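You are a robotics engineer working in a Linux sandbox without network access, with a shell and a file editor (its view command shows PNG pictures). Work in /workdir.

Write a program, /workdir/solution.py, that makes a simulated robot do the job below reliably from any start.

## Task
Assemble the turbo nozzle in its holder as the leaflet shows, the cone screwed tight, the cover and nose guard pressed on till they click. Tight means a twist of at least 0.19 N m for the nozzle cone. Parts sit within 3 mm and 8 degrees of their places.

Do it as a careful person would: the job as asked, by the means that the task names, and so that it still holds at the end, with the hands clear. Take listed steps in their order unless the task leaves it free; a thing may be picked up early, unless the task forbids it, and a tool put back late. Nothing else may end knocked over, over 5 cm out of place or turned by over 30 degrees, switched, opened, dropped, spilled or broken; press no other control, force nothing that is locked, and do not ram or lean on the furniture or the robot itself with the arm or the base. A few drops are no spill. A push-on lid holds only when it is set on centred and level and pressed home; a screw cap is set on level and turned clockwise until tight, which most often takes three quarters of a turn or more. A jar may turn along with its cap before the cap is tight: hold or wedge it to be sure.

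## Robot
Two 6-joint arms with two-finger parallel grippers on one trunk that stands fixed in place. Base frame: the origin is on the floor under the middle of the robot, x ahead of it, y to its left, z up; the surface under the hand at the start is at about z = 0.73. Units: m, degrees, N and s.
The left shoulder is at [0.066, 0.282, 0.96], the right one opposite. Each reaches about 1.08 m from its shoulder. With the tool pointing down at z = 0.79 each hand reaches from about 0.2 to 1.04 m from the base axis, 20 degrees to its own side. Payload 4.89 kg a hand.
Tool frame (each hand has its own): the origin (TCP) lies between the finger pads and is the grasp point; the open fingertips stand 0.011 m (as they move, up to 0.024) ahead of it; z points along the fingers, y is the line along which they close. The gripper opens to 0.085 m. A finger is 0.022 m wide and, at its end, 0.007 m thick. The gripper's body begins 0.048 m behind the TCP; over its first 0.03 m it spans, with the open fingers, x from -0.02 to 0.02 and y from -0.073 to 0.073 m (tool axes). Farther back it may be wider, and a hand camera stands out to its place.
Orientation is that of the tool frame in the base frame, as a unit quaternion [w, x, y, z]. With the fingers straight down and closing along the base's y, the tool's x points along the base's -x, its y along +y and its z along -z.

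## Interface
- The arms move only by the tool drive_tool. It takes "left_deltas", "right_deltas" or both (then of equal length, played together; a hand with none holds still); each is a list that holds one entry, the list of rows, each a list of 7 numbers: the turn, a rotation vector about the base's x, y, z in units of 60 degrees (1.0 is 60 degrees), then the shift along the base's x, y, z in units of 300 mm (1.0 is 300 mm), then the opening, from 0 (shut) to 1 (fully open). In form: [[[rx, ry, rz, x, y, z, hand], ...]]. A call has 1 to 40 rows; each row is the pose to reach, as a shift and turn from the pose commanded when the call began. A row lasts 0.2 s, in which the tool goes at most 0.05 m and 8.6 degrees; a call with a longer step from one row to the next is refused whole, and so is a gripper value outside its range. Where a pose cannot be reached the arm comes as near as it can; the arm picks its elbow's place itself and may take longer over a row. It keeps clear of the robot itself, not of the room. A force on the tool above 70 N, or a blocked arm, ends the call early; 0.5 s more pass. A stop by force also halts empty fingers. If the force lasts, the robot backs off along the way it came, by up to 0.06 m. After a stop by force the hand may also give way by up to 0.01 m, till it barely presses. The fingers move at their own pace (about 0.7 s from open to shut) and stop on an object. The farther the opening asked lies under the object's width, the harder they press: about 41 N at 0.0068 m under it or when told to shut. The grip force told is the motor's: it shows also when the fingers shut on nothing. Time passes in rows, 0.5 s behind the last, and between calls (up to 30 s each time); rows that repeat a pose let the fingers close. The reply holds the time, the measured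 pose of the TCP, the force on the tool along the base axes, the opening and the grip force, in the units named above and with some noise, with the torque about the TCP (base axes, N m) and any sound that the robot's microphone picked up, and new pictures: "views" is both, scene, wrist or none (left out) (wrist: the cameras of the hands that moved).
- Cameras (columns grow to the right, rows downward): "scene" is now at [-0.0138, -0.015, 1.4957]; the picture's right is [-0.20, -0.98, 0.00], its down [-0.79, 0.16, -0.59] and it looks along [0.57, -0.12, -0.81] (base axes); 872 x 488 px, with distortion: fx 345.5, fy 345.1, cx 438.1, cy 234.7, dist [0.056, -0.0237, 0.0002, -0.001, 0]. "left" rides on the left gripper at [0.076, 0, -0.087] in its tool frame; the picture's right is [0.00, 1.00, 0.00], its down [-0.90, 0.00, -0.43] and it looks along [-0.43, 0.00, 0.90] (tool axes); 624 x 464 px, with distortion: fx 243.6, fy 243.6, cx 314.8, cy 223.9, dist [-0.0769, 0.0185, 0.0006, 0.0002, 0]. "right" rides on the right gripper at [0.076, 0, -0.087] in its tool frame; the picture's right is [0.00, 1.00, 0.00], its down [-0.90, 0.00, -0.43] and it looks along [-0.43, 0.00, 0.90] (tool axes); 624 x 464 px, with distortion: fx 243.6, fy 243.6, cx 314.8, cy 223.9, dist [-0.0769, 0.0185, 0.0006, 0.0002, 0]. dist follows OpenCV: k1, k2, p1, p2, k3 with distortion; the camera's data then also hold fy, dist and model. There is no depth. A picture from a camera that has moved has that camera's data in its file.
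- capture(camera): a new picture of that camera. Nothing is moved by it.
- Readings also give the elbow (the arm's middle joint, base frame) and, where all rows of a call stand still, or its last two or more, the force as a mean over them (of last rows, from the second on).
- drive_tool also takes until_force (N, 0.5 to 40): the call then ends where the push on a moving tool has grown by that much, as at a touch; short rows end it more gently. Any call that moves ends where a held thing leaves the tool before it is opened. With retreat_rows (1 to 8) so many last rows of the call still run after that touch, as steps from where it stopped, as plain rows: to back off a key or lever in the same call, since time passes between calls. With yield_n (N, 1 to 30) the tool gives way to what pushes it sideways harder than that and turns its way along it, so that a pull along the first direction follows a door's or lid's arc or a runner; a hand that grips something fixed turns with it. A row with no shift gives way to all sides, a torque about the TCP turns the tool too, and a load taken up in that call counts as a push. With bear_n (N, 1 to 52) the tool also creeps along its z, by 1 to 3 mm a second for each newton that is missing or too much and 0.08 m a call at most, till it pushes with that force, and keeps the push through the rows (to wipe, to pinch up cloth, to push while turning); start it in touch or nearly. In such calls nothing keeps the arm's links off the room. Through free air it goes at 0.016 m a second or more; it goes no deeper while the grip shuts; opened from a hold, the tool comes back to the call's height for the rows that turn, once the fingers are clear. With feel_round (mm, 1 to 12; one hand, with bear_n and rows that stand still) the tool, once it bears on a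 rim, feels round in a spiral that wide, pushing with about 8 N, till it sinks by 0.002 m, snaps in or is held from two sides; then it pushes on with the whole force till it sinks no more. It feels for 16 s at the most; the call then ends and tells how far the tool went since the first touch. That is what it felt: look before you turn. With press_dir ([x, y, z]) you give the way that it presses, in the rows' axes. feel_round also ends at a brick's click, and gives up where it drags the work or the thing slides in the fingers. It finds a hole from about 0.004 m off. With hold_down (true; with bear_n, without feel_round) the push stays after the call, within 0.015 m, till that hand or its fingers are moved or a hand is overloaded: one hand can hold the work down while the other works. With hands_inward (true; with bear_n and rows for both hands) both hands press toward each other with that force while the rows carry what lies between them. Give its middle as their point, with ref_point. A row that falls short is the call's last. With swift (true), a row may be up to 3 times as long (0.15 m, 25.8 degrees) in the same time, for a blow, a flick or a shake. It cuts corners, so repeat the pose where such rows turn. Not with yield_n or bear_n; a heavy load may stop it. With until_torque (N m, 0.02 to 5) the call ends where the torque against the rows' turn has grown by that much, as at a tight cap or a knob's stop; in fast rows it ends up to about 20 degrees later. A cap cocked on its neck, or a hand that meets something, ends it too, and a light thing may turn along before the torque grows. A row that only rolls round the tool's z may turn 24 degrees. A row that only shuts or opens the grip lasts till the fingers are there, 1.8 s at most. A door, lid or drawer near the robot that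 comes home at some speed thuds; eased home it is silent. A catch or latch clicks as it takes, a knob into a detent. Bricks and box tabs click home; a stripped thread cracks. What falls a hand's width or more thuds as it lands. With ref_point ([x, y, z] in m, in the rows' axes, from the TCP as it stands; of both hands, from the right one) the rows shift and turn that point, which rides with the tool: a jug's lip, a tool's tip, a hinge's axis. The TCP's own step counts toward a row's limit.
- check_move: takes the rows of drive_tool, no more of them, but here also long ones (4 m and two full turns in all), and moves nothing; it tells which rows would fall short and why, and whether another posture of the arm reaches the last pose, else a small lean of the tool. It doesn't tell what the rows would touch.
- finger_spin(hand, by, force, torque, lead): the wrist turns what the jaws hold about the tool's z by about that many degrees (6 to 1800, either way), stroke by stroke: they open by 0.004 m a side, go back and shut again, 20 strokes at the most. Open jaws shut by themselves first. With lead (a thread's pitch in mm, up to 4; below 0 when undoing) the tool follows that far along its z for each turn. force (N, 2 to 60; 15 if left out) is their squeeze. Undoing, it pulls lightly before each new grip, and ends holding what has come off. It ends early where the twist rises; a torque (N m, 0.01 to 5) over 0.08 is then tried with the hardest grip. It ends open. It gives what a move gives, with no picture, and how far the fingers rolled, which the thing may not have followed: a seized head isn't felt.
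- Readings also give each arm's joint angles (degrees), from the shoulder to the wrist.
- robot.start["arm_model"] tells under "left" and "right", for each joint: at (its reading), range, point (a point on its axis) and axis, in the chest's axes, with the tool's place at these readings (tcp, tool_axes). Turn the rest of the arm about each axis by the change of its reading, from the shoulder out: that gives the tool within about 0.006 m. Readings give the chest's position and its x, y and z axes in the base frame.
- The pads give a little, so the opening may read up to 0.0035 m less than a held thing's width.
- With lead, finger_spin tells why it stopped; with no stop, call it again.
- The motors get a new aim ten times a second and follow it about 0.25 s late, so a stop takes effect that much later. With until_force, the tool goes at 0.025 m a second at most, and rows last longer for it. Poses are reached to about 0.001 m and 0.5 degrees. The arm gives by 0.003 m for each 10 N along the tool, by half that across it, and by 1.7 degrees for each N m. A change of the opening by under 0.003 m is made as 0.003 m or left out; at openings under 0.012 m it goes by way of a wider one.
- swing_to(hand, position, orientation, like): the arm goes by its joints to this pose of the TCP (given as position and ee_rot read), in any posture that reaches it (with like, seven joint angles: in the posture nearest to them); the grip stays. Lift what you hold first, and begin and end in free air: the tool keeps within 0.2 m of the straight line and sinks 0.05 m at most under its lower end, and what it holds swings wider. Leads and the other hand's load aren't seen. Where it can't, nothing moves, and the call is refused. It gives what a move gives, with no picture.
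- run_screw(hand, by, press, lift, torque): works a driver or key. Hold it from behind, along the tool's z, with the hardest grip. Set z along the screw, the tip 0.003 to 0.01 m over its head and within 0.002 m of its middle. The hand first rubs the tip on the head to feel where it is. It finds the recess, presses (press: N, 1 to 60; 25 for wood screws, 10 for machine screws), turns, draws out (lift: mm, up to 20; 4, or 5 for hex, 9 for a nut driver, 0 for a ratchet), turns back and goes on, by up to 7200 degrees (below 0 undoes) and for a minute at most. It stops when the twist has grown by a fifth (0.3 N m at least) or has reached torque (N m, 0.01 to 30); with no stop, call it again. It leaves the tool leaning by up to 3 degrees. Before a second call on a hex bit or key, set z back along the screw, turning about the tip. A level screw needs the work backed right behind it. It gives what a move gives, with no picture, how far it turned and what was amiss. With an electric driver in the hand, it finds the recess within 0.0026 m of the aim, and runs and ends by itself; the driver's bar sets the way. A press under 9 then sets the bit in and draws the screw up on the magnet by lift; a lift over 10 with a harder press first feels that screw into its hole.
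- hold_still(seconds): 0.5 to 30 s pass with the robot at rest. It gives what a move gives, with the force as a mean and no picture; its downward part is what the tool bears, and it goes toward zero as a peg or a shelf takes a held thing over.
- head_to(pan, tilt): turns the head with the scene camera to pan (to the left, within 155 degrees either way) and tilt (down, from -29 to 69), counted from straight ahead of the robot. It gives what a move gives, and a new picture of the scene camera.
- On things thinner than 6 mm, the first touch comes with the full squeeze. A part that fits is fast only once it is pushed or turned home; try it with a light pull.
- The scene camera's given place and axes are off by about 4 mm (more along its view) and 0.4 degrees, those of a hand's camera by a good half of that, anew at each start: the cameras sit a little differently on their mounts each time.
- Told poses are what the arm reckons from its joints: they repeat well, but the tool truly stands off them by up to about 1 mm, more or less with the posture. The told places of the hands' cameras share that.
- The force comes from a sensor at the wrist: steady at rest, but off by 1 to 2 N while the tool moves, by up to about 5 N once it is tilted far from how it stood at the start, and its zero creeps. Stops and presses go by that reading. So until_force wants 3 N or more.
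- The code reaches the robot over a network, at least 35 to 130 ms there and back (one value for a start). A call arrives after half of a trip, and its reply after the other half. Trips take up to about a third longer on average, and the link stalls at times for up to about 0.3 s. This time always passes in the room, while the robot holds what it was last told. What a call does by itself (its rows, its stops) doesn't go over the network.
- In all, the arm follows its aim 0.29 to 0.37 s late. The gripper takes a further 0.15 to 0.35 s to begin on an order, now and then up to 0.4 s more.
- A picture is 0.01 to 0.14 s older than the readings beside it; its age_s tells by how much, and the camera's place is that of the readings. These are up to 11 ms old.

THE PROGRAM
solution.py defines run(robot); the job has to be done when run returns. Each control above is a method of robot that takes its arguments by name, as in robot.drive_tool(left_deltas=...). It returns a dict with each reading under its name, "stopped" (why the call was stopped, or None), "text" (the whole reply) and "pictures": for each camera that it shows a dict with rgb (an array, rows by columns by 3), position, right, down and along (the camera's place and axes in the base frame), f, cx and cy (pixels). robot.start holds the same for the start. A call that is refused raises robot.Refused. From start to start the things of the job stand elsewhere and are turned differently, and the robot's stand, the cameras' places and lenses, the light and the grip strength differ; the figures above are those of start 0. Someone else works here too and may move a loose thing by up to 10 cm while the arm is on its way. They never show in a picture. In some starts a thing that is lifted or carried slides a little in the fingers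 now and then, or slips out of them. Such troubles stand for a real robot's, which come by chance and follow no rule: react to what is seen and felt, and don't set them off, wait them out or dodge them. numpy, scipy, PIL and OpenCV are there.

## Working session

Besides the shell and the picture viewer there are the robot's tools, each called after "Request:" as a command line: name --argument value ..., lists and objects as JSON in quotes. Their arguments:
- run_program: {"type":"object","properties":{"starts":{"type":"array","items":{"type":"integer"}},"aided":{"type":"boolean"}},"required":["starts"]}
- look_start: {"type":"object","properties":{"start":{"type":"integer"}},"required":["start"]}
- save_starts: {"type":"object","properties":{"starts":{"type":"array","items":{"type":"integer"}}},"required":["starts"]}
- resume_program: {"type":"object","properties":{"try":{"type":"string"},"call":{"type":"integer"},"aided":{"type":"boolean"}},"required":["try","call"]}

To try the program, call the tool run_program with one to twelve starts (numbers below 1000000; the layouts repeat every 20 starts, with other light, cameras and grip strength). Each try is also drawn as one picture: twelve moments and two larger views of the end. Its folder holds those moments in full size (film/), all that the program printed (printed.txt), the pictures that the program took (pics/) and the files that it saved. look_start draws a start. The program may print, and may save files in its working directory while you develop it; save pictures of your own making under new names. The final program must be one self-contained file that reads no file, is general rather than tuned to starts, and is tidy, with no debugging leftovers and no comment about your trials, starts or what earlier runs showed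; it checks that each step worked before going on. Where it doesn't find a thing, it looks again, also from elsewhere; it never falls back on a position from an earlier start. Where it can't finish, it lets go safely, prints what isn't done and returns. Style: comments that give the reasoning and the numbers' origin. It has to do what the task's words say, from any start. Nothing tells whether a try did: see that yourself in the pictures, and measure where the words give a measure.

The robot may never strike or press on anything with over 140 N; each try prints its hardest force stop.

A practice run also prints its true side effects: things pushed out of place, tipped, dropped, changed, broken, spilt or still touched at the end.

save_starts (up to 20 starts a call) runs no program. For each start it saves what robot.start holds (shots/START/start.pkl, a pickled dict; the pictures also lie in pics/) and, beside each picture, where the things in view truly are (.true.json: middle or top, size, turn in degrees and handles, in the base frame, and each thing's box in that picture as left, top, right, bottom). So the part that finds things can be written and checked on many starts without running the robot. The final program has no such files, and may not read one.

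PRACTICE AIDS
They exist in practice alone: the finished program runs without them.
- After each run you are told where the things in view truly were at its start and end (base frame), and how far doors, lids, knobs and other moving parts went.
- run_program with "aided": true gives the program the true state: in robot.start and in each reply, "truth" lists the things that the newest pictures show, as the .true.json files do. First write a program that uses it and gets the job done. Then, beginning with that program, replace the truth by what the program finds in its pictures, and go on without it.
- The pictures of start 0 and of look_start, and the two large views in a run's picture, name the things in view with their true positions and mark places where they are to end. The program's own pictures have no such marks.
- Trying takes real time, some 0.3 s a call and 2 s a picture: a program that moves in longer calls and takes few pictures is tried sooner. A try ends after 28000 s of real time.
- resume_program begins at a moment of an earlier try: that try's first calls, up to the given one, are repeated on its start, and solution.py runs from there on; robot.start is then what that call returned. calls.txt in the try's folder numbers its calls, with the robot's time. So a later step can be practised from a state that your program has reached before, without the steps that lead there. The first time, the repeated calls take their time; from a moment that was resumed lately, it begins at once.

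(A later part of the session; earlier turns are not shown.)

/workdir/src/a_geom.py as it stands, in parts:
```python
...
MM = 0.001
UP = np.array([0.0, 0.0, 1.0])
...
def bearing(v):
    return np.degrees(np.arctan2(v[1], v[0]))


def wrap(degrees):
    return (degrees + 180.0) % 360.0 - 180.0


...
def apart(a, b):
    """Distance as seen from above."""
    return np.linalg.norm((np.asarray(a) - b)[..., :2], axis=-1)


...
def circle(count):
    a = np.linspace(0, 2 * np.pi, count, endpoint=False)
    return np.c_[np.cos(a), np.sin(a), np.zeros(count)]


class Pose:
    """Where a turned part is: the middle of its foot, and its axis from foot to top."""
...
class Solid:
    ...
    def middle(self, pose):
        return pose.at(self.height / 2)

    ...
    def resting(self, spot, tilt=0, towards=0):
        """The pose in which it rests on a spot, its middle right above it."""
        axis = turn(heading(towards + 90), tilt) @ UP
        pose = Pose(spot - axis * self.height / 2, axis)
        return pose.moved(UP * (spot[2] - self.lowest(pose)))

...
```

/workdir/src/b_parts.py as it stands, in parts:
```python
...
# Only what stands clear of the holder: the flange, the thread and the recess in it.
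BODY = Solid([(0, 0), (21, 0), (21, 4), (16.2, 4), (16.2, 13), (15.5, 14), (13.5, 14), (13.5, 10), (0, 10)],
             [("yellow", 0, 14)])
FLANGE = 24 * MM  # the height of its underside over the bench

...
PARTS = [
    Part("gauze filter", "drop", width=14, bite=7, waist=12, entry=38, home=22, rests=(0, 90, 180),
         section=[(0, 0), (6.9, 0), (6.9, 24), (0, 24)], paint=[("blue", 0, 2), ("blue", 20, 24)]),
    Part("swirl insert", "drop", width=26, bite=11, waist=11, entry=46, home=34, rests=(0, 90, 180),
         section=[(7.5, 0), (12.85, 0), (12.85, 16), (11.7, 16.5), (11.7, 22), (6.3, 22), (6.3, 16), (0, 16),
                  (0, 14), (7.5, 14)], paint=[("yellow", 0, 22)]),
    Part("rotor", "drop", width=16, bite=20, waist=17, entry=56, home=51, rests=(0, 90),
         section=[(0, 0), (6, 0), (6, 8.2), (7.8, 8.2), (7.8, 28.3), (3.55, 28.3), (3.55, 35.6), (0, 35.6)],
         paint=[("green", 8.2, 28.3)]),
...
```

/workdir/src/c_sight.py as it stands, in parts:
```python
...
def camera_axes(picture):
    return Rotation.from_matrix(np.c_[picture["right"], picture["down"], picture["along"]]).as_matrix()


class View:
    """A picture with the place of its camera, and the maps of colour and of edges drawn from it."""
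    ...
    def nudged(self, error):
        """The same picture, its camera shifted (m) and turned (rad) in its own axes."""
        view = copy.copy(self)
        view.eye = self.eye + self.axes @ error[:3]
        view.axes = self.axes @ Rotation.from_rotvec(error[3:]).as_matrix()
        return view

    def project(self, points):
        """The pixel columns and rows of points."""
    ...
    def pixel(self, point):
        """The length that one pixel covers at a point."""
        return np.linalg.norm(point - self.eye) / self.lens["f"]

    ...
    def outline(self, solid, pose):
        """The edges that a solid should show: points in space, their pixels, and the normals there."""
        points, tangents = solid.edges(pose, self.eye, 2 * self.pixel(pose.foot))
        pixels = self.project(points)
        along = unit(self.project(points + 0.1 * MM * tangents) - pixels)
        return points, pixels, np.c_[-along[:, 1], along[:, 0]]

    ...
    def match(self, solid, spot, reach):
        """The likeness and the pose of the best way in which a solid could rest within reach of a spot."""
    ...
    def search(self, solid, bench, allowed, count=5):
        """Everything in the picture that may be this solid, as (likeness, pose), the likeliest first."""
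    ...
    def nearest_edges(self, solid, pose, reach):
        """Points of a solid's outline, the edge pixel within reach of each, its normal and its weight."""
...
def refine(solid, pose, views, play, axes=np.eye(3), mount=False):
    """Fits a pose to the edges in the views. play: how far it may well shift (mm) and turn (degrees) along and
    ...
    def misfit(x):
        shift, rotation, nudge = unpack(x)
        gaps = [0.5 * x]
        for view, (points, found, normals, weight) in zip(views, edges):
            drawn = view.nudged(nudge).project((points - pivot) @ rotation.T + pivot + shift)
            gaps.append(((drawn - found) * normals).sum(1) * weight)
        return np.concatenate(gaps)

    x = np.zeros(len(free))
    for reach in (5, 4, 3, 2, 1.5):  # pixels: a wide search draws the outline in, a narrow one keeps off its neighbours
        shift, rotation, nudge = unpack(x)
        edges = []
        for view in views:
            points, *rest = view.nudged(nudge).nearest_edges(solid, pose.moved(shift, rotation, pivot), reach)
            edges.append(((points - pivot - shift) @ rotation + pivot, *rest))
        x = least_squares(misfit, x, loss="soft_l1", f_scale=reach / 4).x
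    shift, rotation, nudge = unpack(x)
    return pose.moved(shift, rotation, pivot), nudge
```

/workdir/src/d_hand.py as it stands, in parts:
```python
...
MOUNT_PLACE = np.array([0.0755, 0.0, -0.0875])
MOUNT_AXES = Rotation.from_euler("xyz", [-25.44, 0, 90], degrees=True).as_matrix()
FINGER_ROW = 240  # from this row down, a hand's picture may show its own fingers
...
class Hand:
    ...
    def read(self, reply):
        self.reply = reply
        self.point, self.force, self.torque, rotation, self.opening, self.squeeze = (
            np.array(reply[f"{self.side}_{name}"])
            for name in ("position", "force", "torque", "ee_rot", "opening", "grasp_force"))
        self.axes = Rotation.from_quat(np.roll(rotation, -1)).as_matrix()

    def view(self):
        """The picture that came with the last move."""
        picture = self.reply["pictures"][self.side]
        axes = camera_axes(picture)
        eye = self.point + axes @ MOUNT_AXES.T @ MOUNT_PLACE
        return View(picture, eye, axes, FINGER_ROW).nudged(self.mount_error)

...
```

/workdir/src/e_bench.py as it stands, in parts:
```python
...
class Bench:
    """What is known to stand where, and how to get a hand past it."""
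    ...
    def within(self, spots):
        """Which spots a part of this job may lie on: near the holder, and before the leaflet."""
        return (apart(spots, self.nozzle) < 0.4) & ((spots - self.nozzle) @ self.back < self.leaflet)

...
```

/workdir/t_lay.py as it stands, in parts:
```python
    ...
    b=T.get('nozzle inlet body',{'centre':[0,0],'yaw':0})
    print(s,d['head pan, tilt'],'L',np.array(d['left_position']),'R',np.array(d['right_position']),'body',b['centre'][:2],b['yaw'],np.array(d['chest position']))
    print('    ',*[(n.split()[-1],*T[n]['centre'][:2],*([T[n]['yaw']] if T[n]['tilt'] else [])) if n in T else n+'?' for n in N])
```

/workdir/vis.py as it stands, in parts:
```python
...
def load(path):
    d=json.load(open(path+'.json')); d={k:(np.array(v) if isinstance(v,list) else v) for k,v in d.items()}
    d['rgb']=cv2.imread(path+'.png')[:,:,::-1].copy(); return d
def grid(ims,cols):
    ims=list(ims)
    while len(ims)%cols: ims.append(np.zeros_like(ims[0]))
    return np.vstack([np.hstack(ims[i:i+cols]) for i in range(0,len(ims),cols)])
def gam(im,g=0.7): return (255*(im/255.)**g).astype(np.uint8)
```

Request:
run_program --starts '[20,25,28,32,37]' --aided true

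```text
start 20: the program ran to its end; ended at 199 s after 59 calls; force stops 0; side effects: none; picture: runs/021_start20/film.png
truly, at the start (base frame, m): gauze filter middle [0.414, -0.038, 0.742], turned -160.0 degrees; swirl insert middle [0.383, -0.12, 0.741], turned 163.0 degrees; rotor middle [0.672, 0.042, 0.748], turned -49.0 degrees; ceramic seat middle [0.731, -0.209, 0.734], turned 115.0 degrees; nozzle cone middle [0.526, -0.15, 0.749], turned -177.0 degrees; nozzle cover middle [0.635, -0.227, 0.752], turned 144.0 degrees; nose guard middle [0.403, 0.029, 0.736], turned -118.0 degrees; yellow tray middle [0.605, 0.26, 0.741], turned -90.0 degrees; leaflet middle [0.879, 0.42, 0.863], turned -90.0 degrees; light switch rocker middle [0.983, 0.2, 1.193], turned to 7.0 degrees (shut -7.0, open 7.0); nozzle inlet body middle [0.605, -0.07, 0.751], turned -90.0 degrees; new piston middle [0.545, 0.535, 0.752], turned -90.0 degrees; leaflet middle [0.873, -0.112, 0.863], turned -89.0 degrees
truly, at the end (base frame, m): gauze filter middle [0.414, -0.038, 0.742], turned -160.0 degrees; swirl insert middle [0.383, -0.12, 0.741], turned 163.0 degrees; rotor middle [0.672, 0.042, 0.748], turned -49.0 degrees; ceramic seat middle [0.731, -0.209, 0.734], turned 115.0 degrees; nozzle cone middle [0.526, -0.15, 0.749], turned -177.0 degrees; nozzle cover middle [0.635, -0.227, 0.752], turned 144.0 degrees; nose guard middle [0.403, 0.029, 0.736], turned -118.0 degrees; new piston middle [0.545, 0.535, 0.752], turned -90.0 degrees; rusty piston middle [0.705, 0.605, 0.752], turned -90.0 degrees
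truly, parts that move: light switch rocker turns from -7 (shut) to 7 (open) degrees: 7 at the start, 7 to 7 on the way, 7 at the end
1.0 0.18700000000000014

start 25: the program ran to its end; ended at 190 s after 53 calls; force stops 0; side effects: none; picture: runs/021_start25/film.png
truly, at the start (base frame, m): gauze filter middle [0.655, -0.058, 0.742], turned 125.0 degrees; swirl insert middle [0.858, 0.141, 0.741], turned 38.0 degrees; rotor middle [0.587, 0.002, 0.748], turned 7.0 degrees; ceramic seat middle [0.794, 0.12, 0.734], turned -178.0 degrees; nozzle cone middle [0.83, -0.142, 0.749], turned -110.0 degrees; nozzle cover middle [0.821, -0.283, 0.752], turned -76.0 degrees; nose guard middle [0.624, -0.134, 0.736], turned 69.0 degrees; yellow tray middle [0.755, 0.26, 0.741], turned -90.0 degrees; nozzle inlet body middle [0.755, -0.07, 0.751], turned -90.0 degrees; new piston middle [0.695, 0.535, 0.752], turned -90.0 degrees; leaflet middle [1.029, 0.42, 0.863], turned -90.0 degrees
truly, at the end (base frame, m): gauze filter middle [0.655, -0.058, 0.742], turned 125.0 degrees; swirl insert middle [0.858, 0.141, 0.741], turned 38.0 degrees; rotor middle [0.587, 0.002, 0.748], turned 7.0 degrees; ceramic seat middle [0.794, 0.12, 0.734], turned -178.0 degrees; nozzle cone middle [0.83, -0.142, 0.749], turned -110.0 degrees; nozzle cover middle [0.821, -0.283, 0.752], turned -76.0 degrees; nose guard middle [0.624, -0.134, 0.736], turned 69.0 degrees; new piston middle [0.695, 0.535, 0.752], turned -90.0 degrees
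2.0 0.17200000000000013

start 28: the program ran to its end; ended at 187 s after 58 calls; force stops 0; side effects: none; picture: runs/021_start28/film.png
truly, at the start (base frame, m): gauze filter middle [0.749, 0.066, 0.742], turned 138.0 degrees; swirl insert middle [0.833, -0.079, 0.741], turned 154.0 degrees; rotor middle [0.803, 0.146, 0.748], turned 110.0 degrees; ceramic seat middle [0.707, -0.187, 0.734], turned -5.0 degrees; nozzle cone middle [0.658, -0.143, 0.749], turned -95.0 degrees; nozzle cover middle [0.506, -0.017, 0.752], turned 78.0 degrees; nose guard middle [0.597, -0.002, 0.736], turned -89.0 degrees; nozzle inlet body middle [0.732, -0.053, 0.751], turned -135.0 degrees
truly, at the end (base frame, m): gauze filter middle [0.749, 0.066, 0.742], turned 138.0 degrees; swirl insert middle [0.833, -0.079, 0.741], turned 154.0 degrees; rotor middle [0.803, 0.146, 0.748], turned 110.0 degrees; ceramic seat middle [0.707, -0.187, 0.734], turned -5.0 degrees; nozzle cone middle [0.658, -0.143, 0.749], turned -95.0 degrees; nozzle cover middle [0.506, -0.017, 0.752], turned 78.0 degrees; nose guard middle [0.597, -0.002, 0.736], turned -89.0 degrees
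-46.0 0.16600000000000012

start 32: the program ran to its end; ended at 201 s after 61 calls; force stops 0; side effects: none; picture: runs/021_start32/film.png
truly, at the start (base frame, m): gauze filter middle [0.861, 0.168, 0.742], turned -1.0 degrees; swirl insert middle [0.838, -0.073, 0.741], turned -39.0 degrees; rotor middle [0.693, -0.066, 0.748], turned -169.0 degrees; ceramic seat middle [0.581, -0.022, 0.734], turned 79.0 degrees; nozzle cone middle [0.845, 0.061, 0.749], turned -70.0 degrees; nozzle cover middle [0.721, -0.14, 0.752], turned -12.0 degrees; nose guard middle [0.81, -0.2, 0.736], turned 17.0 degrees; yellow tray middle [0.755, 0.31, 0.741], turned -90.0 degrees; new piston middle [0.695, 0.585, 0.752], turned -90.0 degrees; leaflet middle [1.029, 0.47, 0.863], turned -90.0 degrees; nozzle inlet body middle [0.755, -0.02, 0.751], turned -90.0 degrees
truly, at the end (base frame, m): gauze filter middle [0.861, 0.168, 0.742], turned -1.0 degrees; swirl insert middle [0.822, -0.158, 0.741], turned -35.0 degrees; rotor middle [0.693, -0.066, 0.748], turned -169.0 degrees; ceramic seat middle [0.581, -0.022, 0.734], turned 79.0 degrees; nozzle cone middle [0.845, 0.061, 0.749], turned -70.0 degrees; nozzle cover middle [0.721, -0.14, 0.752], turned -12.0 degrees; nose guard middle [0.81, -0.2, 0.736], turned 17.0 degrees; new piston middle [0.695, 0.585, 0.752], turned -90.0 degrees
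-3.0 0.16300000000000012

start 37: the program ran to its end; ended at 194 s after 57 calls; force stops 0; side effects: none; picture: runs/021_start37/film.png
truly, at the start (base frame, m): gauze filter middle [0.581, 0.025, 0.742], turned -108.0 degrees; swirl insert middle [0.578, 0.122, 0.741], turned 0.0 degrees; rotor middle [0.519, 0.159, 0.748], turned 119.0 degrees; ceramic seat middle [0.55, -0.106, 0.734], turned -120.0 degrees; nozzle cone middle [0.76, 0.042, 0.749], turned 47.0 degrees; nozzle cover middle [0.642, 0.195, 0.752], turned 90.0 degrees; nose guard middle [0.464, 0.171, 0.736], turned 3.0 degrees; yellow tray middle [0.655, 0.41, 0.741], turned -90.0 degrees; leaflet middle [0.929, 0.57, 0.863], turned -90.0 degrees; new piston middle [0.595, 0.685, 0.752], turned -90.0 degrees; light switch rocker middle [1.034, 0.35, 1.193], turned to 7.0 degrees (shut -7.0, open 7.0); nozzle inlet body middle [0.655, 0.08, 0.751], turned -90.0 degrees; rusty piston middle [0.755, 0.755, 0.752], turned -90.0 degrees
truly, at the end (base frame, m): gauze filter middle [0.581, 0.025, 0.742], turned -108.0 degrees; swirl insert middle [0.578, 0.122, 0.741], turned 0.0 degrees; rotor middle [0.519, 0.159, 0.748], turned 119.0 degrees; ceramic seat middle [0.55, -0.106, 0.734], turned -120.0 degrees; nozzle cone middle [0.76, 0.042, 0.749], turned 47.0 degrees; nozzle cover middle [0.642, 0.195, 0.752], turned 90.0 degrees; nose guard middle [0.464, 0.171, 0.736], turned 3.0 degrees; new piston middle [0.595, 0.685, 0.752], turned -90.0 degrees; yellow tray middle [0.655, 0.41, 0.741], turned -90.0 degrees
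truly, parts that move: light switch rocker turns from -7 (shut) to 7 (open) degrees: 7 at the start, 7 to 7 on the way, 7 at the end
1.0 0.18100000000000013
```

```bash
cd /workdir; cat > dv.py <<'E'
import pickle,json,glob,time,sys
for f in ('a_geom','b_parts','c_sight','d_hand','e_bench'): exec(open(f'/workdir/src/{f}.py').read())
import vis
np.set_printoptions(precision=2,suppress=True,linewidth=220)
LAY=json.load(open('/workdir/layouts.json'))
PN={p.name.split()[-1]:p for p in PARTS}
def hview(d,h,err=np.zeros(6)):
    p=d['pictures'][h]; ax=camera_axes(p)
    return View(p,np.array(d[h+'_position'])+ax@MOUNT_AXES.T@MOUNT_PLACE,ax,FINGER_ROW).nudged(err)
def overlay(v,solid,pose,half=None,n=300,c=None):
    c=solid.middle(pose) if c is None else c; half=half or .8*max(solid.height,2*solid.radius)
    u=v.project(c); r=half/v.pixel(c); k=n/2/r
    M=np.array([[k,0,n/2-k*u[0]],[0,k,n/2-k*u[1]]])
    im=cv2.warpAffine(vis.gam(v.lens['rgb'][:,:,::-1].copy(),.75),M,(n,n),flags=cv2.INTER_CUBIC)
    for q in v.outline(solid,pose)[1]: cv2.circle(im,tuple(np.round((M[:,:2]@q+M[:,2])).astype(int).tolist()),1,(255,0,255),-1)
    return im
def label(im,t): cv2.putText(im,t,(3,14),0,.45,(0,255,0),1); return im
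E
cat > t_cal.py <<'E'
from dv import *
out={};ims=[]
for f in sorted(glob.glob('runs/02[01]_*')):
    s=int(f.split('start')[1]); L=pickle.load(open(f+'/log.pkl','rb')); b=np.array([*LAY[s%20]['nozzle inlet body']['centre'][:2],.73])
    for h in('left','right'):
        D=[d for n,k,d in L[1:] if h in d.get('pictures',{})][:8]; D=[d for d in D if apart(d[h+'_position'],b)<.03]
        V=[hview(d,h) for d in D]; t0=time.time()
        sc=[v.match(BODY,b+UP*FLANGE,.02)[0] for v in V]
        pose,err=refine(BODY,Pose(b+UP*FLANGE),V[1:],[3,3,2,0,0,0],mount=True)
        out[s,h]=(pose.foot-UP*FLANGE,err)
        per=[(refine(BODY,pose,[v.nudged(err)],[1,1,0,0,0,0])[0].foot-pose.foot)[:2]*1e3 for v in V[1:]]
        print(s,h,len(V),np.array(sc),(pose.foot-UP*FLANGE-b)*1e3,err[:3]*1e3,np.degrees(err[3:]),'rms',np.sqrt(np.mean(np.square(per))).round(2),'%.1fs'%(time.time()-t0))
        if h=='right' and s in(20,28,37): ims+=[overlay(V[i].nudged(err),BODY,pose,.026,440) for i in(1,2,3,4)]
pickle.dump(out,open('cal.pkl','wb')); cv2.imwrite('v/a.png',vis.grid(ims,4))
E
python t_cal.py
```

```text
29 left 8 [0.7  0.75 0.78 0.81 0.81 0.75 0.67 0.73] [-0.42 -0.41  1.73] [ 3.29  2.18 -2.26] [ 0.92 -0.37  0.86] rms 0.18 0.7s
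29 right 6 [0.75 0.75 0.75 0.74 0.65 0.74] [-0.57 -0.04  2.18] [ 0.67  3.81 -0.93] [ 1.01 -0.25  0.38] rms 0.22 0.6s
20 left 8 [0.75 0.76 0.76 0.66 0.69 0.6  0.76 0.76] [0.21 0.14 1.49] [-0.67  1.36 -0.94] [0.47 0.17 0.09] rms 0.08 0.8s
20 right 8 [0.74 0.76 0.77 0.71 0.61 0.76 0.69 0.72] [-0.32  0.46  1.7 ] [1.37 0.09 1.27] [0.19 0.19 0.8 ] rms 0.26 1.8s
25 left 7 [0.6  0.71 0.73 0.75 0.78 0.73 0.71] [-0.18 -0.22  0.1 ] [-0.63  1.47 -0.35] [ 0.79  0.07 -0.81] rms 0.23 0.8s
25 right 8 [0.69 0.71 0.76 0.68 0.76 0.7  0.72 0.69] [-0.13  0.07  1.36] [ 0.91 -0.98  1.01] [ 0.03 -0.05 -0.06] rms 0.17 0.7s
28 left 8 [0.71 0.76 0.75 0.79 0.78 0.72 0.57 0.68] [-0.23  0.    1.6 ] [-1.15 -0.03 -5.03] [-0.1  -0.06  0.03] rms 0.17 0.6s
28 right 8 [0.78 0.78 0.76 0.75 0.64 0.73 0.55 0.7 ] [-0.4  -0.29  1.06] [-1.18  2.27 -1.08] [-0.18  0.35 -0.13] rms 0.28 0.5s
32 left 8 [0.72 0.74 0.76 0.72 0.72 0.78 0.75 0.76] [-0.02 -0.2   1.68] [0.28 1.66 0.61] [-0.1   0.1  -0.28] rms 0.15 0.9s
32 right 8 [0.69 0.72 0.73 0.66 0.75 0.73 0.7  0.68] [-0.34  0.64  0.1 ] [-1.23  2.66 -5.84] [0.1  0.16 0.09] rms 0.26 0.5s
37 left 8 [0.72 0.71 0.73 0.68 0.74 0.68 0.72 0.69] [-0.05  0.05  1.58] [ 0.07  1.18 -2.79] [ 0.67 -0.05 -0.56] rms 0.19 1.1s
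37 right 8 [0.72 0.71 0.74 0.73 0.71 0.65 0.73 0.71] [ 0.05 -0.08  1.59] [-1.21 -0.55  2.61] [ 0.2   0.66 -0.25] rms 0.26 0.6s
```

View /workdir/v/a.png

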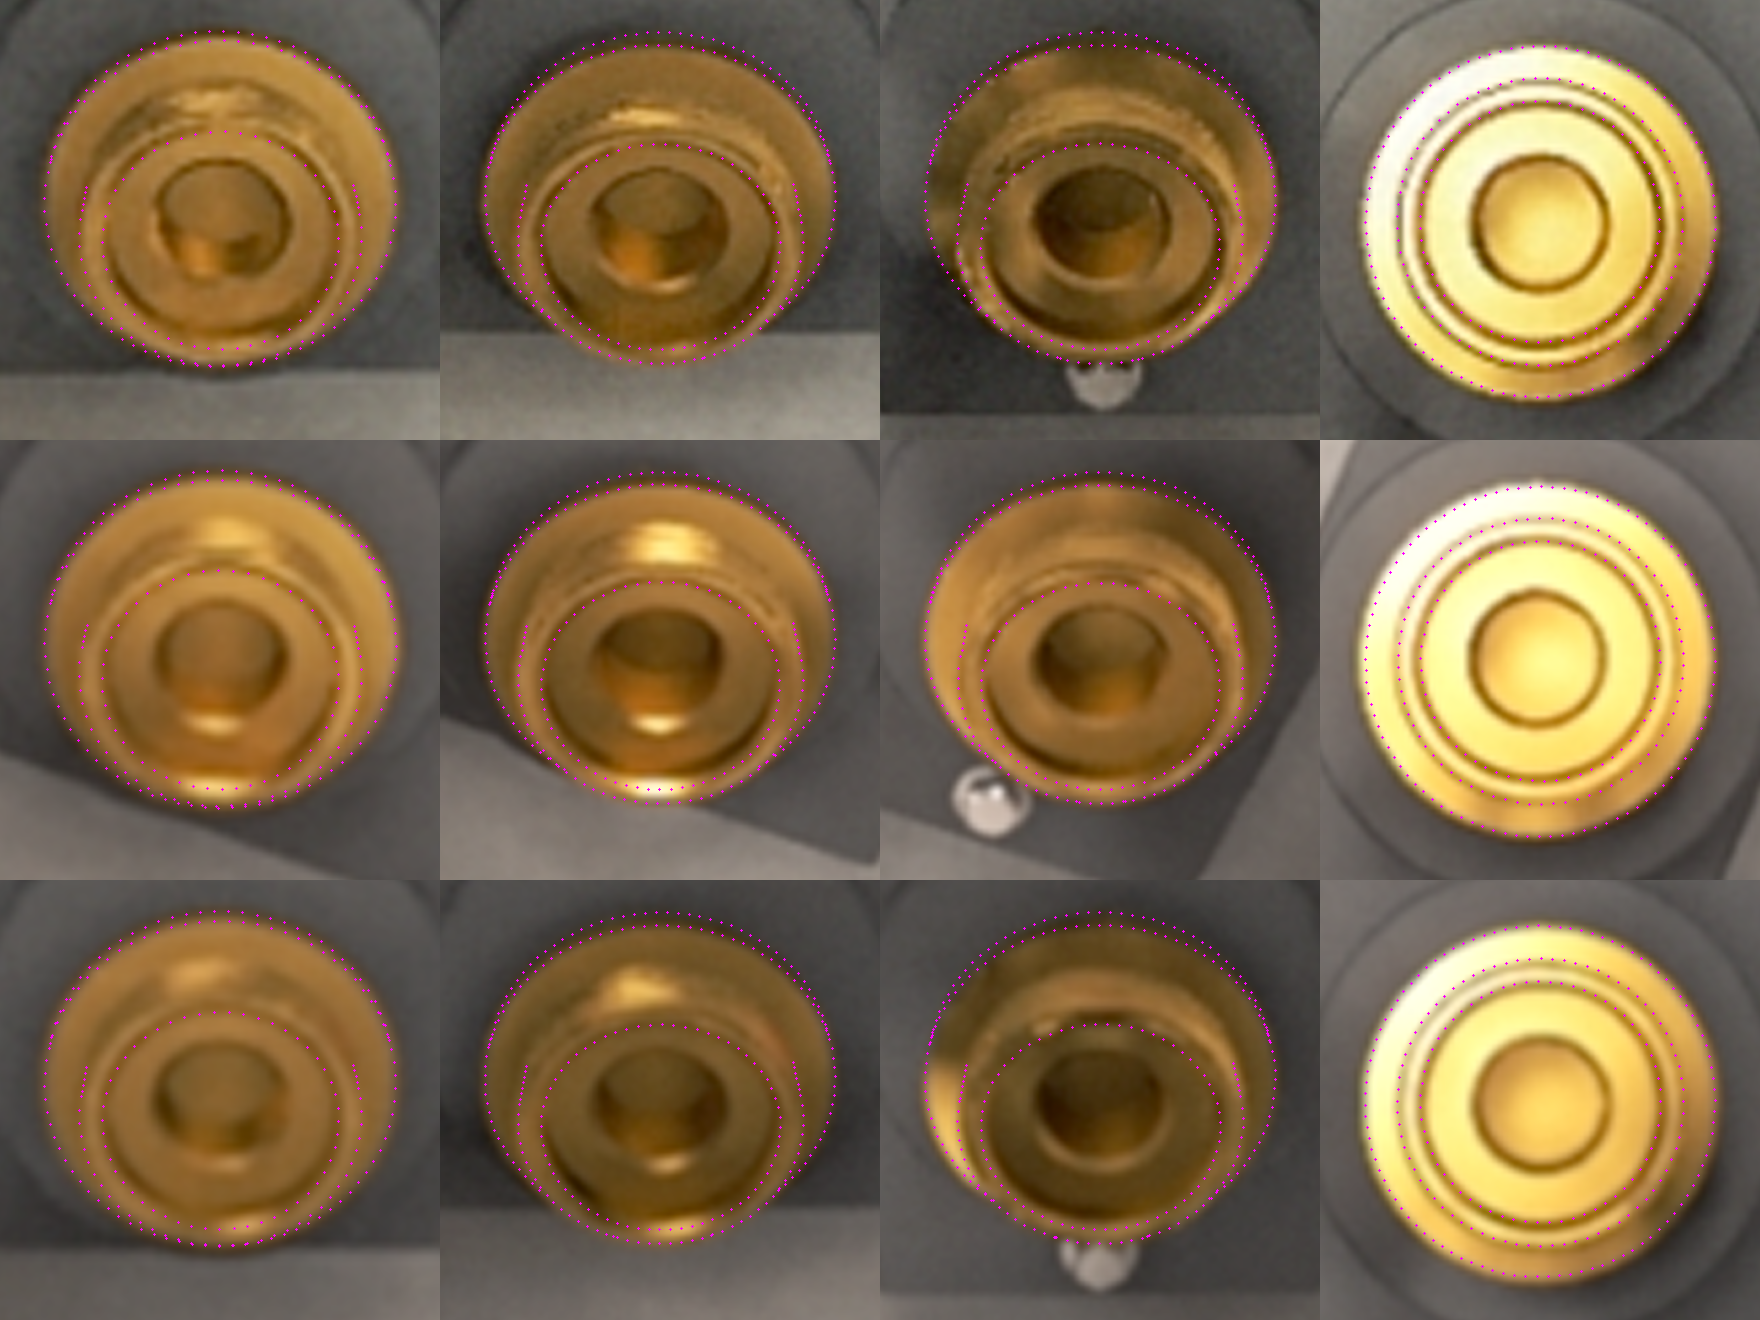

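```bash
cd /workdir; cat > t_sec.py <<'E'
from dv import *
def rings(S,items):
    acc={}
    for v,pose in items:
        P,found,n,w=v.nearest_edges(S,pose,1.5); loc=(P-pose.foot)@pose.axes; r=np.hypot(loc[:,0],loc[:,1]); e=((found-v.project(P))*n).sum(1)
        rad=np.c_[loc[:,:2]/r[:,None],0*r]@pose.axes.T
        J=np.c_[((v.project(P+rad*MM)-v.project(P))*n).sum(1),((v.project(P+pose.axis*MM)-v.project(P))*n).sum(1)]
        for c in S.section:
            m=np.hypot(r-c[0],loc[:,2]-c[1])<1e-6
            if m.any(): acc.setdefault(tuple((c*1e3).round(1).tolist()),[]).append(np.c_[J[m],e[m],w[m]])
    for c,a in acc.items():
        a=np.vstack(a); x=least_squares(lambda x:np.r_[(a[:,:2]@x-a[:,2])*a[:,3],x],[0,0],loss='cauchy',f_scale=.5)
        print('   ',c,len(a),'d',x.x,'w %.2f res %.2f'%(a[:,3].mean(),np.median(abs(a[:,:2]@x.x-a[:,2]))))
if __name__=='__main__':
  items=[];out={};PI={P:[] for P in PARTS}
  for f in sorted(glob.glob('runs/02[01]_*')):
    s=int(f.split('start')[1]); L=pickle.load(open(f+'/log.pkl','rb')); b=np.array([*LAY[s%20]['nozzle inlet body']['centre'][:2],.73])
    for h in('left','right'):
        DD=[d for n,k,d in L[1:] if h in d.get('pictures',{})]; D=[d for d in DD[:8] if apart(d[h+'_position'],b)<.03]
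        V=[hview(d,h) for d in D]
        pose,err=refine(BODY,Pose(b+UP*FLANGE),V[1:],[3,3,.7,0,0,0],mount=True)
        out[s,h]=(pose.foot-UP*FLANGE,err); items+=[(v.nudged(err),pose) for v in V[1:]]
        o=[]
        for P in PARTS:
            t=LAY[s%20][P.name]; c=np.array([*t['centre'][:2],pose.foot[2]-FLANGE]); W=[hview(d,h,err) for d in DD if apart(d[h+'_position'],c)<.002]
            if len(W)<2 or (s==32 and 'insert' in P.name): continue
            p0=P.resting(c,t['tilt'],t['yaw']); p1=refine(P,p0,W,[3,3,1,0,0,10*(t['tilt']>0)])[0]; PI[P]+=[(v,p1) for v in W]
            o+=[P.name.split()[-1],(P.middle(p1)-P.middle(p0))*1e3]
        print(s,h,(pose.foot-UP*FLANGE-b)*1e3,np.degrees(err[3:]),*o)
  pickle.dump(out,open('cal.pkl','wb'))
  rings(BODY,items)
  for P in PARTS: print(P.name); rings(P,PI[P])
E
python - <<'E'
s=open('/workdir/src/b_parts.py').read()
s=s.replace("FLANGE = 24 * MM","FLANGE = 25.5 * MM")
open('/workdir/src/b_parts.py','w').write(s)
s=open('/workdir/src/c_sight.py').read()
s=s.replace("gaps = [0.5 * x]","gaps = [x]").replace("""        x = least_squares(misfit, x, loss="soft_l1", f_scale=reach / 4).x""","""        x = least_squares(misfit, x).x""")
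s=s.replace("""            gaps.append(((drawn - found) * normals).sum(1) * weight)
""","""            gap = ((drawn - found) * normals).sum(1)
            # Stray edges count less; and as neighbours err alike, a whole outline is worth some 40 points.
            gaps.append(gap / (1 + (4 * gap / reach) ** 2) ** 0.25 * weight * np.sqrt(40 / len(gap)) / 0.5)
""")
open('/workdir/src/c_sight.py','w').write(s)
E
python t_sec.py
```

```text
29 left [-0.39 -0.44  0.19] [ 0.57 -0.03  0.09] filter [-0.   -0.39  0.4 ] cone [ 0.5   0.09 -0.23]
29 right [-0.58 -0.07  0.41] [ 0.01 -0.09  0.01] insert [-0.67  0.38  1.03] rotor [0.33 0.19 0.94] seat [0.25 0.55 0.72] cover [-0.03  0.77  0.8 ] guard [-0.25 -0.25  0.99]
20 left [ 0.21  0.14 -0.  ] [0.28 0.13 0.08] rotor [0.18 0.68 0.93] guard [-0.05  0.22  1.25]
20 right [-0.34  0.43  0.26] [0.1  0.26 0.17] filter [ 0.07 -0.25  0.68] insert [-0.38 -0.13  0.58] seat [-0.56  0.29  0.74] cone [-0.43  0.64  0.11] cover [0.57 0.66 0.58]
25 left [-0.13 -0.1  -0.95] [ 0.37 -0.08 -0.11] insert [-0.12  0.45  1.  ] rotor [0.2  0.47 0.68] seat [-0.45  0.25  0.91]
25 right [-0.13  0.06 -0.16] [-0.01 -0.07 -0.04] filter [0.06 0.37 0.76] cone [0.6  0.34 0.12] cover [-0.61 -0.19  0.36] guard [0.13 0.28 0.89]
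28 left [-0.21 -0.   -0.  ] [-0.11 -0.03  0.05] filter [-0.06  0.11  0.49] rotor [-0.27  0.58  0.63]
28 right [-0.4  -0.29 -0.13] [-0.1   0.15  0.05] insert [-0.16  0.56  0.85] seat [-0.18  0.6   1.07] cone [-0.26  0.48 -0.  ] cover [-0.39 -0.52  0.6 ] guard [0.13 0.31 0.93]
32 left [-0.01 -0.18  0.25] [-0.11  0.02 -0.08] filter [0.44 0.16 0.46] cone [ 0.33 -0.06  0.16]
32 right [-0.34  0.65 -0.71] [0.15 0.04 0.05] rotor [0.01 0.37 0.71] seat [0.34 1.07 0.91] cover [-1.02  0.75  0.84] guard [-0.49  0.99  0.91]
37 left [-0.06  0.09  0.09] [ 0.35 -0.09 -0.12] filter [-0.29 -0.15  0.74] insert [-0.02  0.22  1.37] rotor [0.16 0.25 0.9 ] cone [0.45 0.3  0.46] cover [ 0.35 -0.05  0.33] guard [ 0.33 -0.21  0.9 ]
37 right [ 0.01 -0.08  0.24] [0.09 0.27 0.04] seat [-0.19 -0.23  0.54]
    (21.0, 0.0) 2352 d [-0.75 -1.19] w 0.68 res 0.58
    (21.0, 4.0) 6652 d [ 0.02 -0.06] w 0.93 res 0.19
    (16.2, 13.0) 3575 d [ 0.08 -0.02] w 0.94 res 0.33
    (13.5, 14.0) 4988 d [0.08 0.19] w 0.91 res 0.72
    (15.5, 14.0) 499 d [ 1.02 -1.44] w 0.97 res 0.33
gauze filter
    (6.9, 0.0) 170 d [-0.05  0.15] w 0.85 res 0.14
    (6.9, 24.0) 369 d [ 0.07 -0.14] w 0.88 res 0.20
swirl insert
    (12.8, 0.0) 259 d [0.03 0.48] w 0.69 res 0.23
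    (12.8, 16.0) 359 d [-0.   -0.29] w 0.72 res 0.36
    (11.7, 22.0) 533 d [-0.13  0.5 ] w 0.96 res 0.30
    (6.3, 22.0) 284 d [ 0.18 -0.53] w 0.98 res 0.33
rotor
    (6.0, 0.0) 124 d [-0.29  0.  ] w 0.48 res 0.45
    (7.8, 8.2) 185 d [-0.1  -0.09] w 0.56 res 0.32
    (7.8, 28.3) 390 d [0.04 0.  ] w 0.69 res 0.36
    (3.6, 35.6) 176 d [-0.09  0.05] w 0.94 res 0.19
ceramic seat
    (3.7, 0.0) 65 d [0.17 0.1 ] w 0.63 res 0.33
    (7.9, 0.0) 217 d [-0.22 -0.06] w 0.33 res 0.41
    (7.9, 7.8) 466 d [-0.09  0.05] w 1.00 res 0.23
    (3.7, 7.8) 214 d [ 0.14 -0.02] w 0.99 res 0.28
nozzle cone
    (20.9, 0.0) 663 d [-0.12 -0.  ] w 0.70 res 0.41
    (20.9, 27.7) 25 d [-0.04  0.04] w 0.67 res 0.14
    (12.9, 66.0) 401 d [-0.2  -0.16] w 0.65 res 0.47
    (2.5, 66.0) 36 d [-0.7  -0.58] w 0.95 res 0.47
    (16.5, 0.0) 233 d [-0.    0.16] w 0.97 res 0.31
nozzle cover
    (24.6, 0.0) 1044 d [-0.2  -0.11] w 0.83 res 0.31
    (24.6, 18.3) 34 d [-0.1  -0.06] w 0.92 res 0.14
    (16.6, 57.0) 483 d [0.02 0.11] w 0.85 res 0.26
    (9.6, 64.0) 242 d [-0.31  0.48] w 0.78 res 0.31
    (21.5, 0.0) 707 d [ 0.05 -0.07] w 0.88 res 0.43
    (5.0, 64.0) 41 d [0.07 0.61] w 0.54 res 0.34
nose guard
    (10.6, 0.0) 274 d [-0.17  0.37] w 0.46 res 0.27
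    (14.9, 0.0) 374 d [-0.09 -0.06] w 0.84 res 0.17
    (14.9, 11.6) 857 d [ 0.07 -0.31] w 0.69 res 0.18
    (10.6, 11.6) 608 d [-0.12  0.71] w 0.64 res 0.32
```

```bash
cd /workdir; python - <<'E'
s=open('/workdir/src/b_parts.py').read()
s=s.replace("FLANGE = 25.5 * MM","FLANGE = 24.8 * MM").replace("[(0, 0), (21, 0), (21, 4), (16.2, 4), (16.2, 13), (15.5, 14), (13.5, 14)","[(0, 0), (16, 0), (21, 4), (16.2, 4), (16.2, 13), (15.5, 14), (13.5, 14)")
s=s.replace("(3.55, 35.6), (0, 35.6)]","(3.55, 35.8), (0, 35.8)]")
open('/workdir/src/b_parts.py','w').write(s)
E
python t_sec.py | head -12 | cut -c1-150
cat > t_det.py <<'E'
from dv import *
cal=pickle.load(open('cal.pkl','rb')); ims=[]
for f in sorted(glob.glob('runs/02[01]_*')):
    s=int(f.split('start')[1]); L=pickle.load(open(f+'/log.pkl','rb')); b=cal[s,'right'][0]
    p=[d for n,k,d in L if n=='head_to'][0]['pictures']['scene']; sv=View(p,p['position'],camera_axes(p)); B=Bench(sv,b); B.leaflet-=.008
    V=[sv]+[hview(d,'right',cal[s,'right'][1]) for n,k,d in L[1:] if 'right' in d.get('pictures',{}) and d['right_position'][2]>.995]
    for i,v in enumerate(V):
        out=[]
        for P in PARTS:
            t=LAY[s%20][P.name]; c=np.array(t['centre']); u=v.project(c); vis_=10<u[1]<v.free_rows-10 and 10<u[0]<v.lens['rgb'].shape[1]-10
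            F=v.search(P,.73,lambda q:B.within(q)&(apart(q,b)>.045))
            good=[(sc,ps) for sc,ps in F if apart(P.middle(ps),c)<.025]; bad=[sc for sc,ps in F if apart(P.middle(ps),c)>=.025]
            out.append('%s %s/%.2f'%(P.name.split()[-1],('%.2f'%good[0][0]+(' ' if abs(good[0][1].tilt-t['tilt'])<5 and (t['tilt']==0 or abs(wrap(bearing(good[0][1].axis)-t['yaw']))<20) else '!')) if good else 'MISS ' if vis_ else '  -  ',max(bad+[0])))
        print(s,i,*out,sep=' | ')
        if s in(20,28) and i in(0,1,3):
            h=488; c=lambda im:cv2.resize(im,(624,464)) if i else im[:464,124:748]
            ims+=[c(v.lens['rgb'][:,:,::-1]),c(cv2.cvtColor((v.colours['steel']*255).astype(np.uint8),8))]
cv2.imwrite('v/a.png',cv2.resize(vis.grid(ims,4),None,fx=.75,fy=.75,interpolation=cv2.INTER_AREA))
E
python t_det.py
```

```text
29 left [-0.38 -0.42  0.78] [ 0.43 -0.04  0.1 ] filter [ 0.01 -0.37 -0.24] cone [ 0.51  0.07 -0.83]
29 right [-0.56 -0.05  1.01] [-0.04 -0.08  0.02] insert [-0.69  0.35  0.43] rotor [0.33 0.18 0.19] seat [0.25 0.53 0.07] cover [-0.01  0.77  0.12] gua
20 left [0.22 0.14 0.53] [0.23 0.13 0.05] rotor [0.19 0.68 0.22] guard [-0.03  0.23  0.66]
20 right [-0.34  0.45  0.81] [-0.03  0.29  0.19] filter [ 0.09 -0.28  0.07] insert [-0.35 -0.13 -0.04] seat [-0.56  0.25  0.14] cone [-0.44  0.72 -0.5
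25 left [-0.17 -0.13 -0.62] [ 0.37 -0.08 -0.15] insert [-0.11  0.44  0.49] rotor [0.19 0.49 0.21] seat [-0.45  0.23  0.37]
25 right [-0.11  0.07  0.47] [-0.08 -0.06 -0.04] filter [0.08 0.36 0.11] cone [ 0.61  0.34 -0.49] cover [-0.58 -0.23 -0.27] guard [0.15 0.28 0.25]
28 left [-0.2   0.01  0.61] [-0.22 -0.02  0.05] filter [-0.06  0.1  -0.18] rotor [-0.27  0.58 -0.12]
28 right [-0.39 -0.25  0.54] [-0.19  0.17  0.08] insert [-0.21  0.55  0.34] seat [-0.16  0.62  0.47] cone [-0.18  0.51 -0.62] cover [-0.4  -0.5   0.02
32 left [-0.02 -0.19  0.84] [-0.21  0.04 -0.08] filter [ 0.43  0.19 -0.1 ] cone [ 0.32 -0.12 -0.4 ]
32 right [-0.32  0.68 -0.09] [0.07 0.05 0.06] rotor [0.   0.37 0.14] seat [0.35 1.06 0.29] cover [-0.99  0.77  0.24] guard [-0.47  1.    0.33]
37 left [-0.05  0.08  0.54] [ 0.31 -0.1  -0.13] filter [-0.28 -0.11  0.3 ] insert [-0.01  0.22  0.81] rotor [0.13 0.3  0.28] cone [ 0.54  0.29 -0.11] 
37 right [ 0.04 -0.05  0.69] [-0.01  0.31  0.06] seat [-0.18 -0.26  0.03]
29 | 0 | filter 0.40 /0.00 | insert 0.51!/0.41 | rotor 0.23 /0.00 | seat 0.29 /0.24 | cone MISS /0.29 | cover 0.80 /0.00 | guard 0.55!/0.56
29 | 1 | filter 0.77 /0.00 | insert 0.77!/0.04 | rotor 0.45 /0.00 | seat MISS /0.25 | cone   -  /0.40 | cover 0.85 /0.00 | guard 0.71 /0.47
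29 | 2 | filter 0.10!/0.00 | insert 0.82!/0.00 | rotor 0.46 /0.00 | seat 0.40 /0.36 | cone 0.54 /0.28 | cover 0.80 /0.00 | guard 0.72 /0.35
20 | 0 | filter 0.51 /0.00 | insert 0.54!/0.53 | rotor 0.20 /0.00 | seat 0.16!/0.58 | cone MISS /0.35 | cover 0.55 /0.00 | guard 0.66 /0.25
20 | 1 | filter 0.50 /0.00 | insert   -  /0.54 | rotor 0.50 /0.00 | seat   -  /0.31 | cone 0.52 /0.32 | cover 0.64 /0.00 | guard 0.23 /0.63
20 | 2 | filter   -  /0.00 | insert   -  /0.49 | rotor 0.53 /0.00 | seat 0.41 /0.43 | cone 0.52 /0.28 | cover 0.68 /0.00 | guard   -  /0.62
20 | 3 | filter 0.83 /0.00 | insert 0.86 /0.42 | rotor   -  /0.00 | seat   -  /0.47 | cone 0.54 /0.38 | cover   -  /0.00 | guard 0.71 /0.53
20 | 4 | filter 0.81 /0.00 | insert 0.79!/0.11 | rotor 0.52 /0.00 | seat   -  /0.14 | cone   -  /0.28 | cover   -  /0.00 | guard 0.67 /0.21
20 | 5 | filter 0.75 /0.00 | insert 0.58!/0.00 | rotor   -  /0.00 | seat 0.44 /0.56 | cone 0.51 /0.30 | cover 0.66 /0.00 | guard   -  /0.30
25 | 0 | filter 0.52 /0.00 | insert 0.50!/0.44 | rotor 0.20 /0.00 | seat 0.24 /0.24 | cone MISS /0.47 | cover 0.69 /0.00 | guard 0.63 /0.30
25 | 1 | filter 0.82 /0.00 | insert 0.71!/0.53 | rotor 0.46 /0.00 | seat 0.44 /0.38 | cone 0.36!/0.34 | cover 0.85 /0.00 | guard 0.71 /0.74
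25 | 2 | filter 0.73 /0.00 | insert 0.75!/0.45 | rotor   -  /0.00 | seat 0.46 /0.36 | cone 0.45 /0.32 | cover 0.86 /0.00 | guard 0.65 /0.72
25 | 3 | filter 0.76 /0.00 | insert   -  /0.38 | rotor 0.48 /0.00 | seat   -  /0.17 | cone   -  /0.25 | cover   -  /0.00 | guard 0.72 /0.56
25 | 4 | filter 0.82 /0.00 | insert 0.76!/0.15 | rotor 0.48 /0.00 | seat 0.51 /0.55 | cone 0.28!/0.33 | cover   -  /0.00 | guard 0.57 /0.34
25 | 5 | filter 0.72 /0.00 | insert   -  /0.00 | rotor 0.23 /0.00 | seat   -  /0.28 | cone 0.44 /0.32 | cover 0.86 /0.00 | guard 0.68 /0.23
28 | 0 | filter 0.52 /0.00 | insert 0.55!/0.38 | rotor 0.20!/0.00 | seat 0.16!/0.31 | cone MISS /0.38 | cover 0.57 /0.00 | guard 0.62 /0.50
28 | 1 | filter 0.77 /0.00 | insert 0.81!/0.39 | rotor 0.45 /0.00 | seat 0.50 /0.52 | cone MISS /0.37 | cover   -  /0.00 | guard 0.69 /0.37
28 | 2 | filter 0.70 /0.00 | insert 0.81!/0.48 | rotor 0.53 /0.00 | seat 0.62 /0.46 | cone MISS /0.34 | cover   -  /0.00 | guard 0.45 /0.43
28 | 3 | filter   -  /0.00 | insert   -  /0.03 | rotor   -  /0.00 | seat   -  /0.46 | cone 0.45 /0.33 | cover 0.55 /0.00 | guard 0.74 /0.53
28 | 4 | filter   -  /0.00 | insert 0.83!/0.00 | rotor   -  /0.00 | seat 0.54 /0.23 | cone MISS /0.46 | cover 0.67 /0.00 | guard 0.69 /0.37
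32 | 0 | filter 0.45 /0.00 | insert 0.52!/0.41 | rotor 0.25 /0.00 | seat 0.29!/0.21 | cone MISS /0.46 | cover 0.85 /0.00 | guard 0.56!/0.41
32 | 1 | filter 0.72 /0.00 | insert 0.80!/0.54 | rotor 0.63 /0.00 | seat 0.64 /0.34 | cone 0.37 /0.30 | cover 0.77 /0.00 | guard 0.70 /0.73
32 | 2 | filter 0.77 /0.00 | insert MISS /0.81 | rotor 0.61 /0.00 | seat   -  /0.34 | cone 0.32 /0.35 | cover 0.65 /0.00 | guard 0.71 /0.75
32 | 3 | filter   -  /0.00 | insert   -  /0.47 | rotor 0.51 /0.00 | seat 0.63 /0.13 | cone   -  /0.43 | cover 0.63 /0.00 | guard   -  /0.49
32 | 4 | filter 0.75 /0.00 | insert MISS /0.10 | rotor 0.56 /0.00 | seat 0.58 /0.35 | cone 0.41 /0.19 | cover   -  /0.00 | guard   -  /0.19
32 | 5 | filter   -  /0.00 | insert MISS /0.84 | rotor 0.67 /0.00 | seat 0.51 /0.24 | cone 0.20 /0.30 | cover 0.70 /0.00 | guard 0.70 /0.18
37 | 0 | filter 0.56 /0.00 | insert 0.60!/0.34 | rotor 0.29 /0.00 | seat 0.24!/0.13 | cone MISS /0.36 | cover 0.60 /0.00 | guard 0.67 /0.33
37 | 1 | filter 0.86 /0.00 | insert 0.81 /0.56 | rotor 0.48 /0.00 | seat 0.48 /0.27 | cone 0.51 /0.38 | cover 0.77 /0.00 | guard 0.52 /0.75
37 | 2 | filter 0.77 /0.00 | insert 0.70 /0.51 | rotor 0.34 /0.00 | seat 0.49 /0.35 | cone 0.50 /0.48 | cover 0.77 /0.00 | guard   -  /0.65
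37 | 3 | filter 0.74 /0.00 | insert 0.81!/0.43 | rotor 0.48 /0.00 | seat 0.39 /0.17 | cone   -  /0.39 | cover   -  /0.00 | guard 0.70 /0.50
37 | 4 | filter 0.81 /0.00 | insert 0.87 /0.11 | rotor 0.39 /0.00 | seat   -  /0.26 | cone 0.38 /0.28 | cover 0.70 /0.00 | guard 0.70 /0.26
37 | 5 | filter 0.85 /0.00 | insert 0.72 /0.00 | rotor   -  /0.00 | seat 0.54 /0.06 | cone 0.45 /0.29 | cover   -  /0.00 | guard 0.09!/0.39
```

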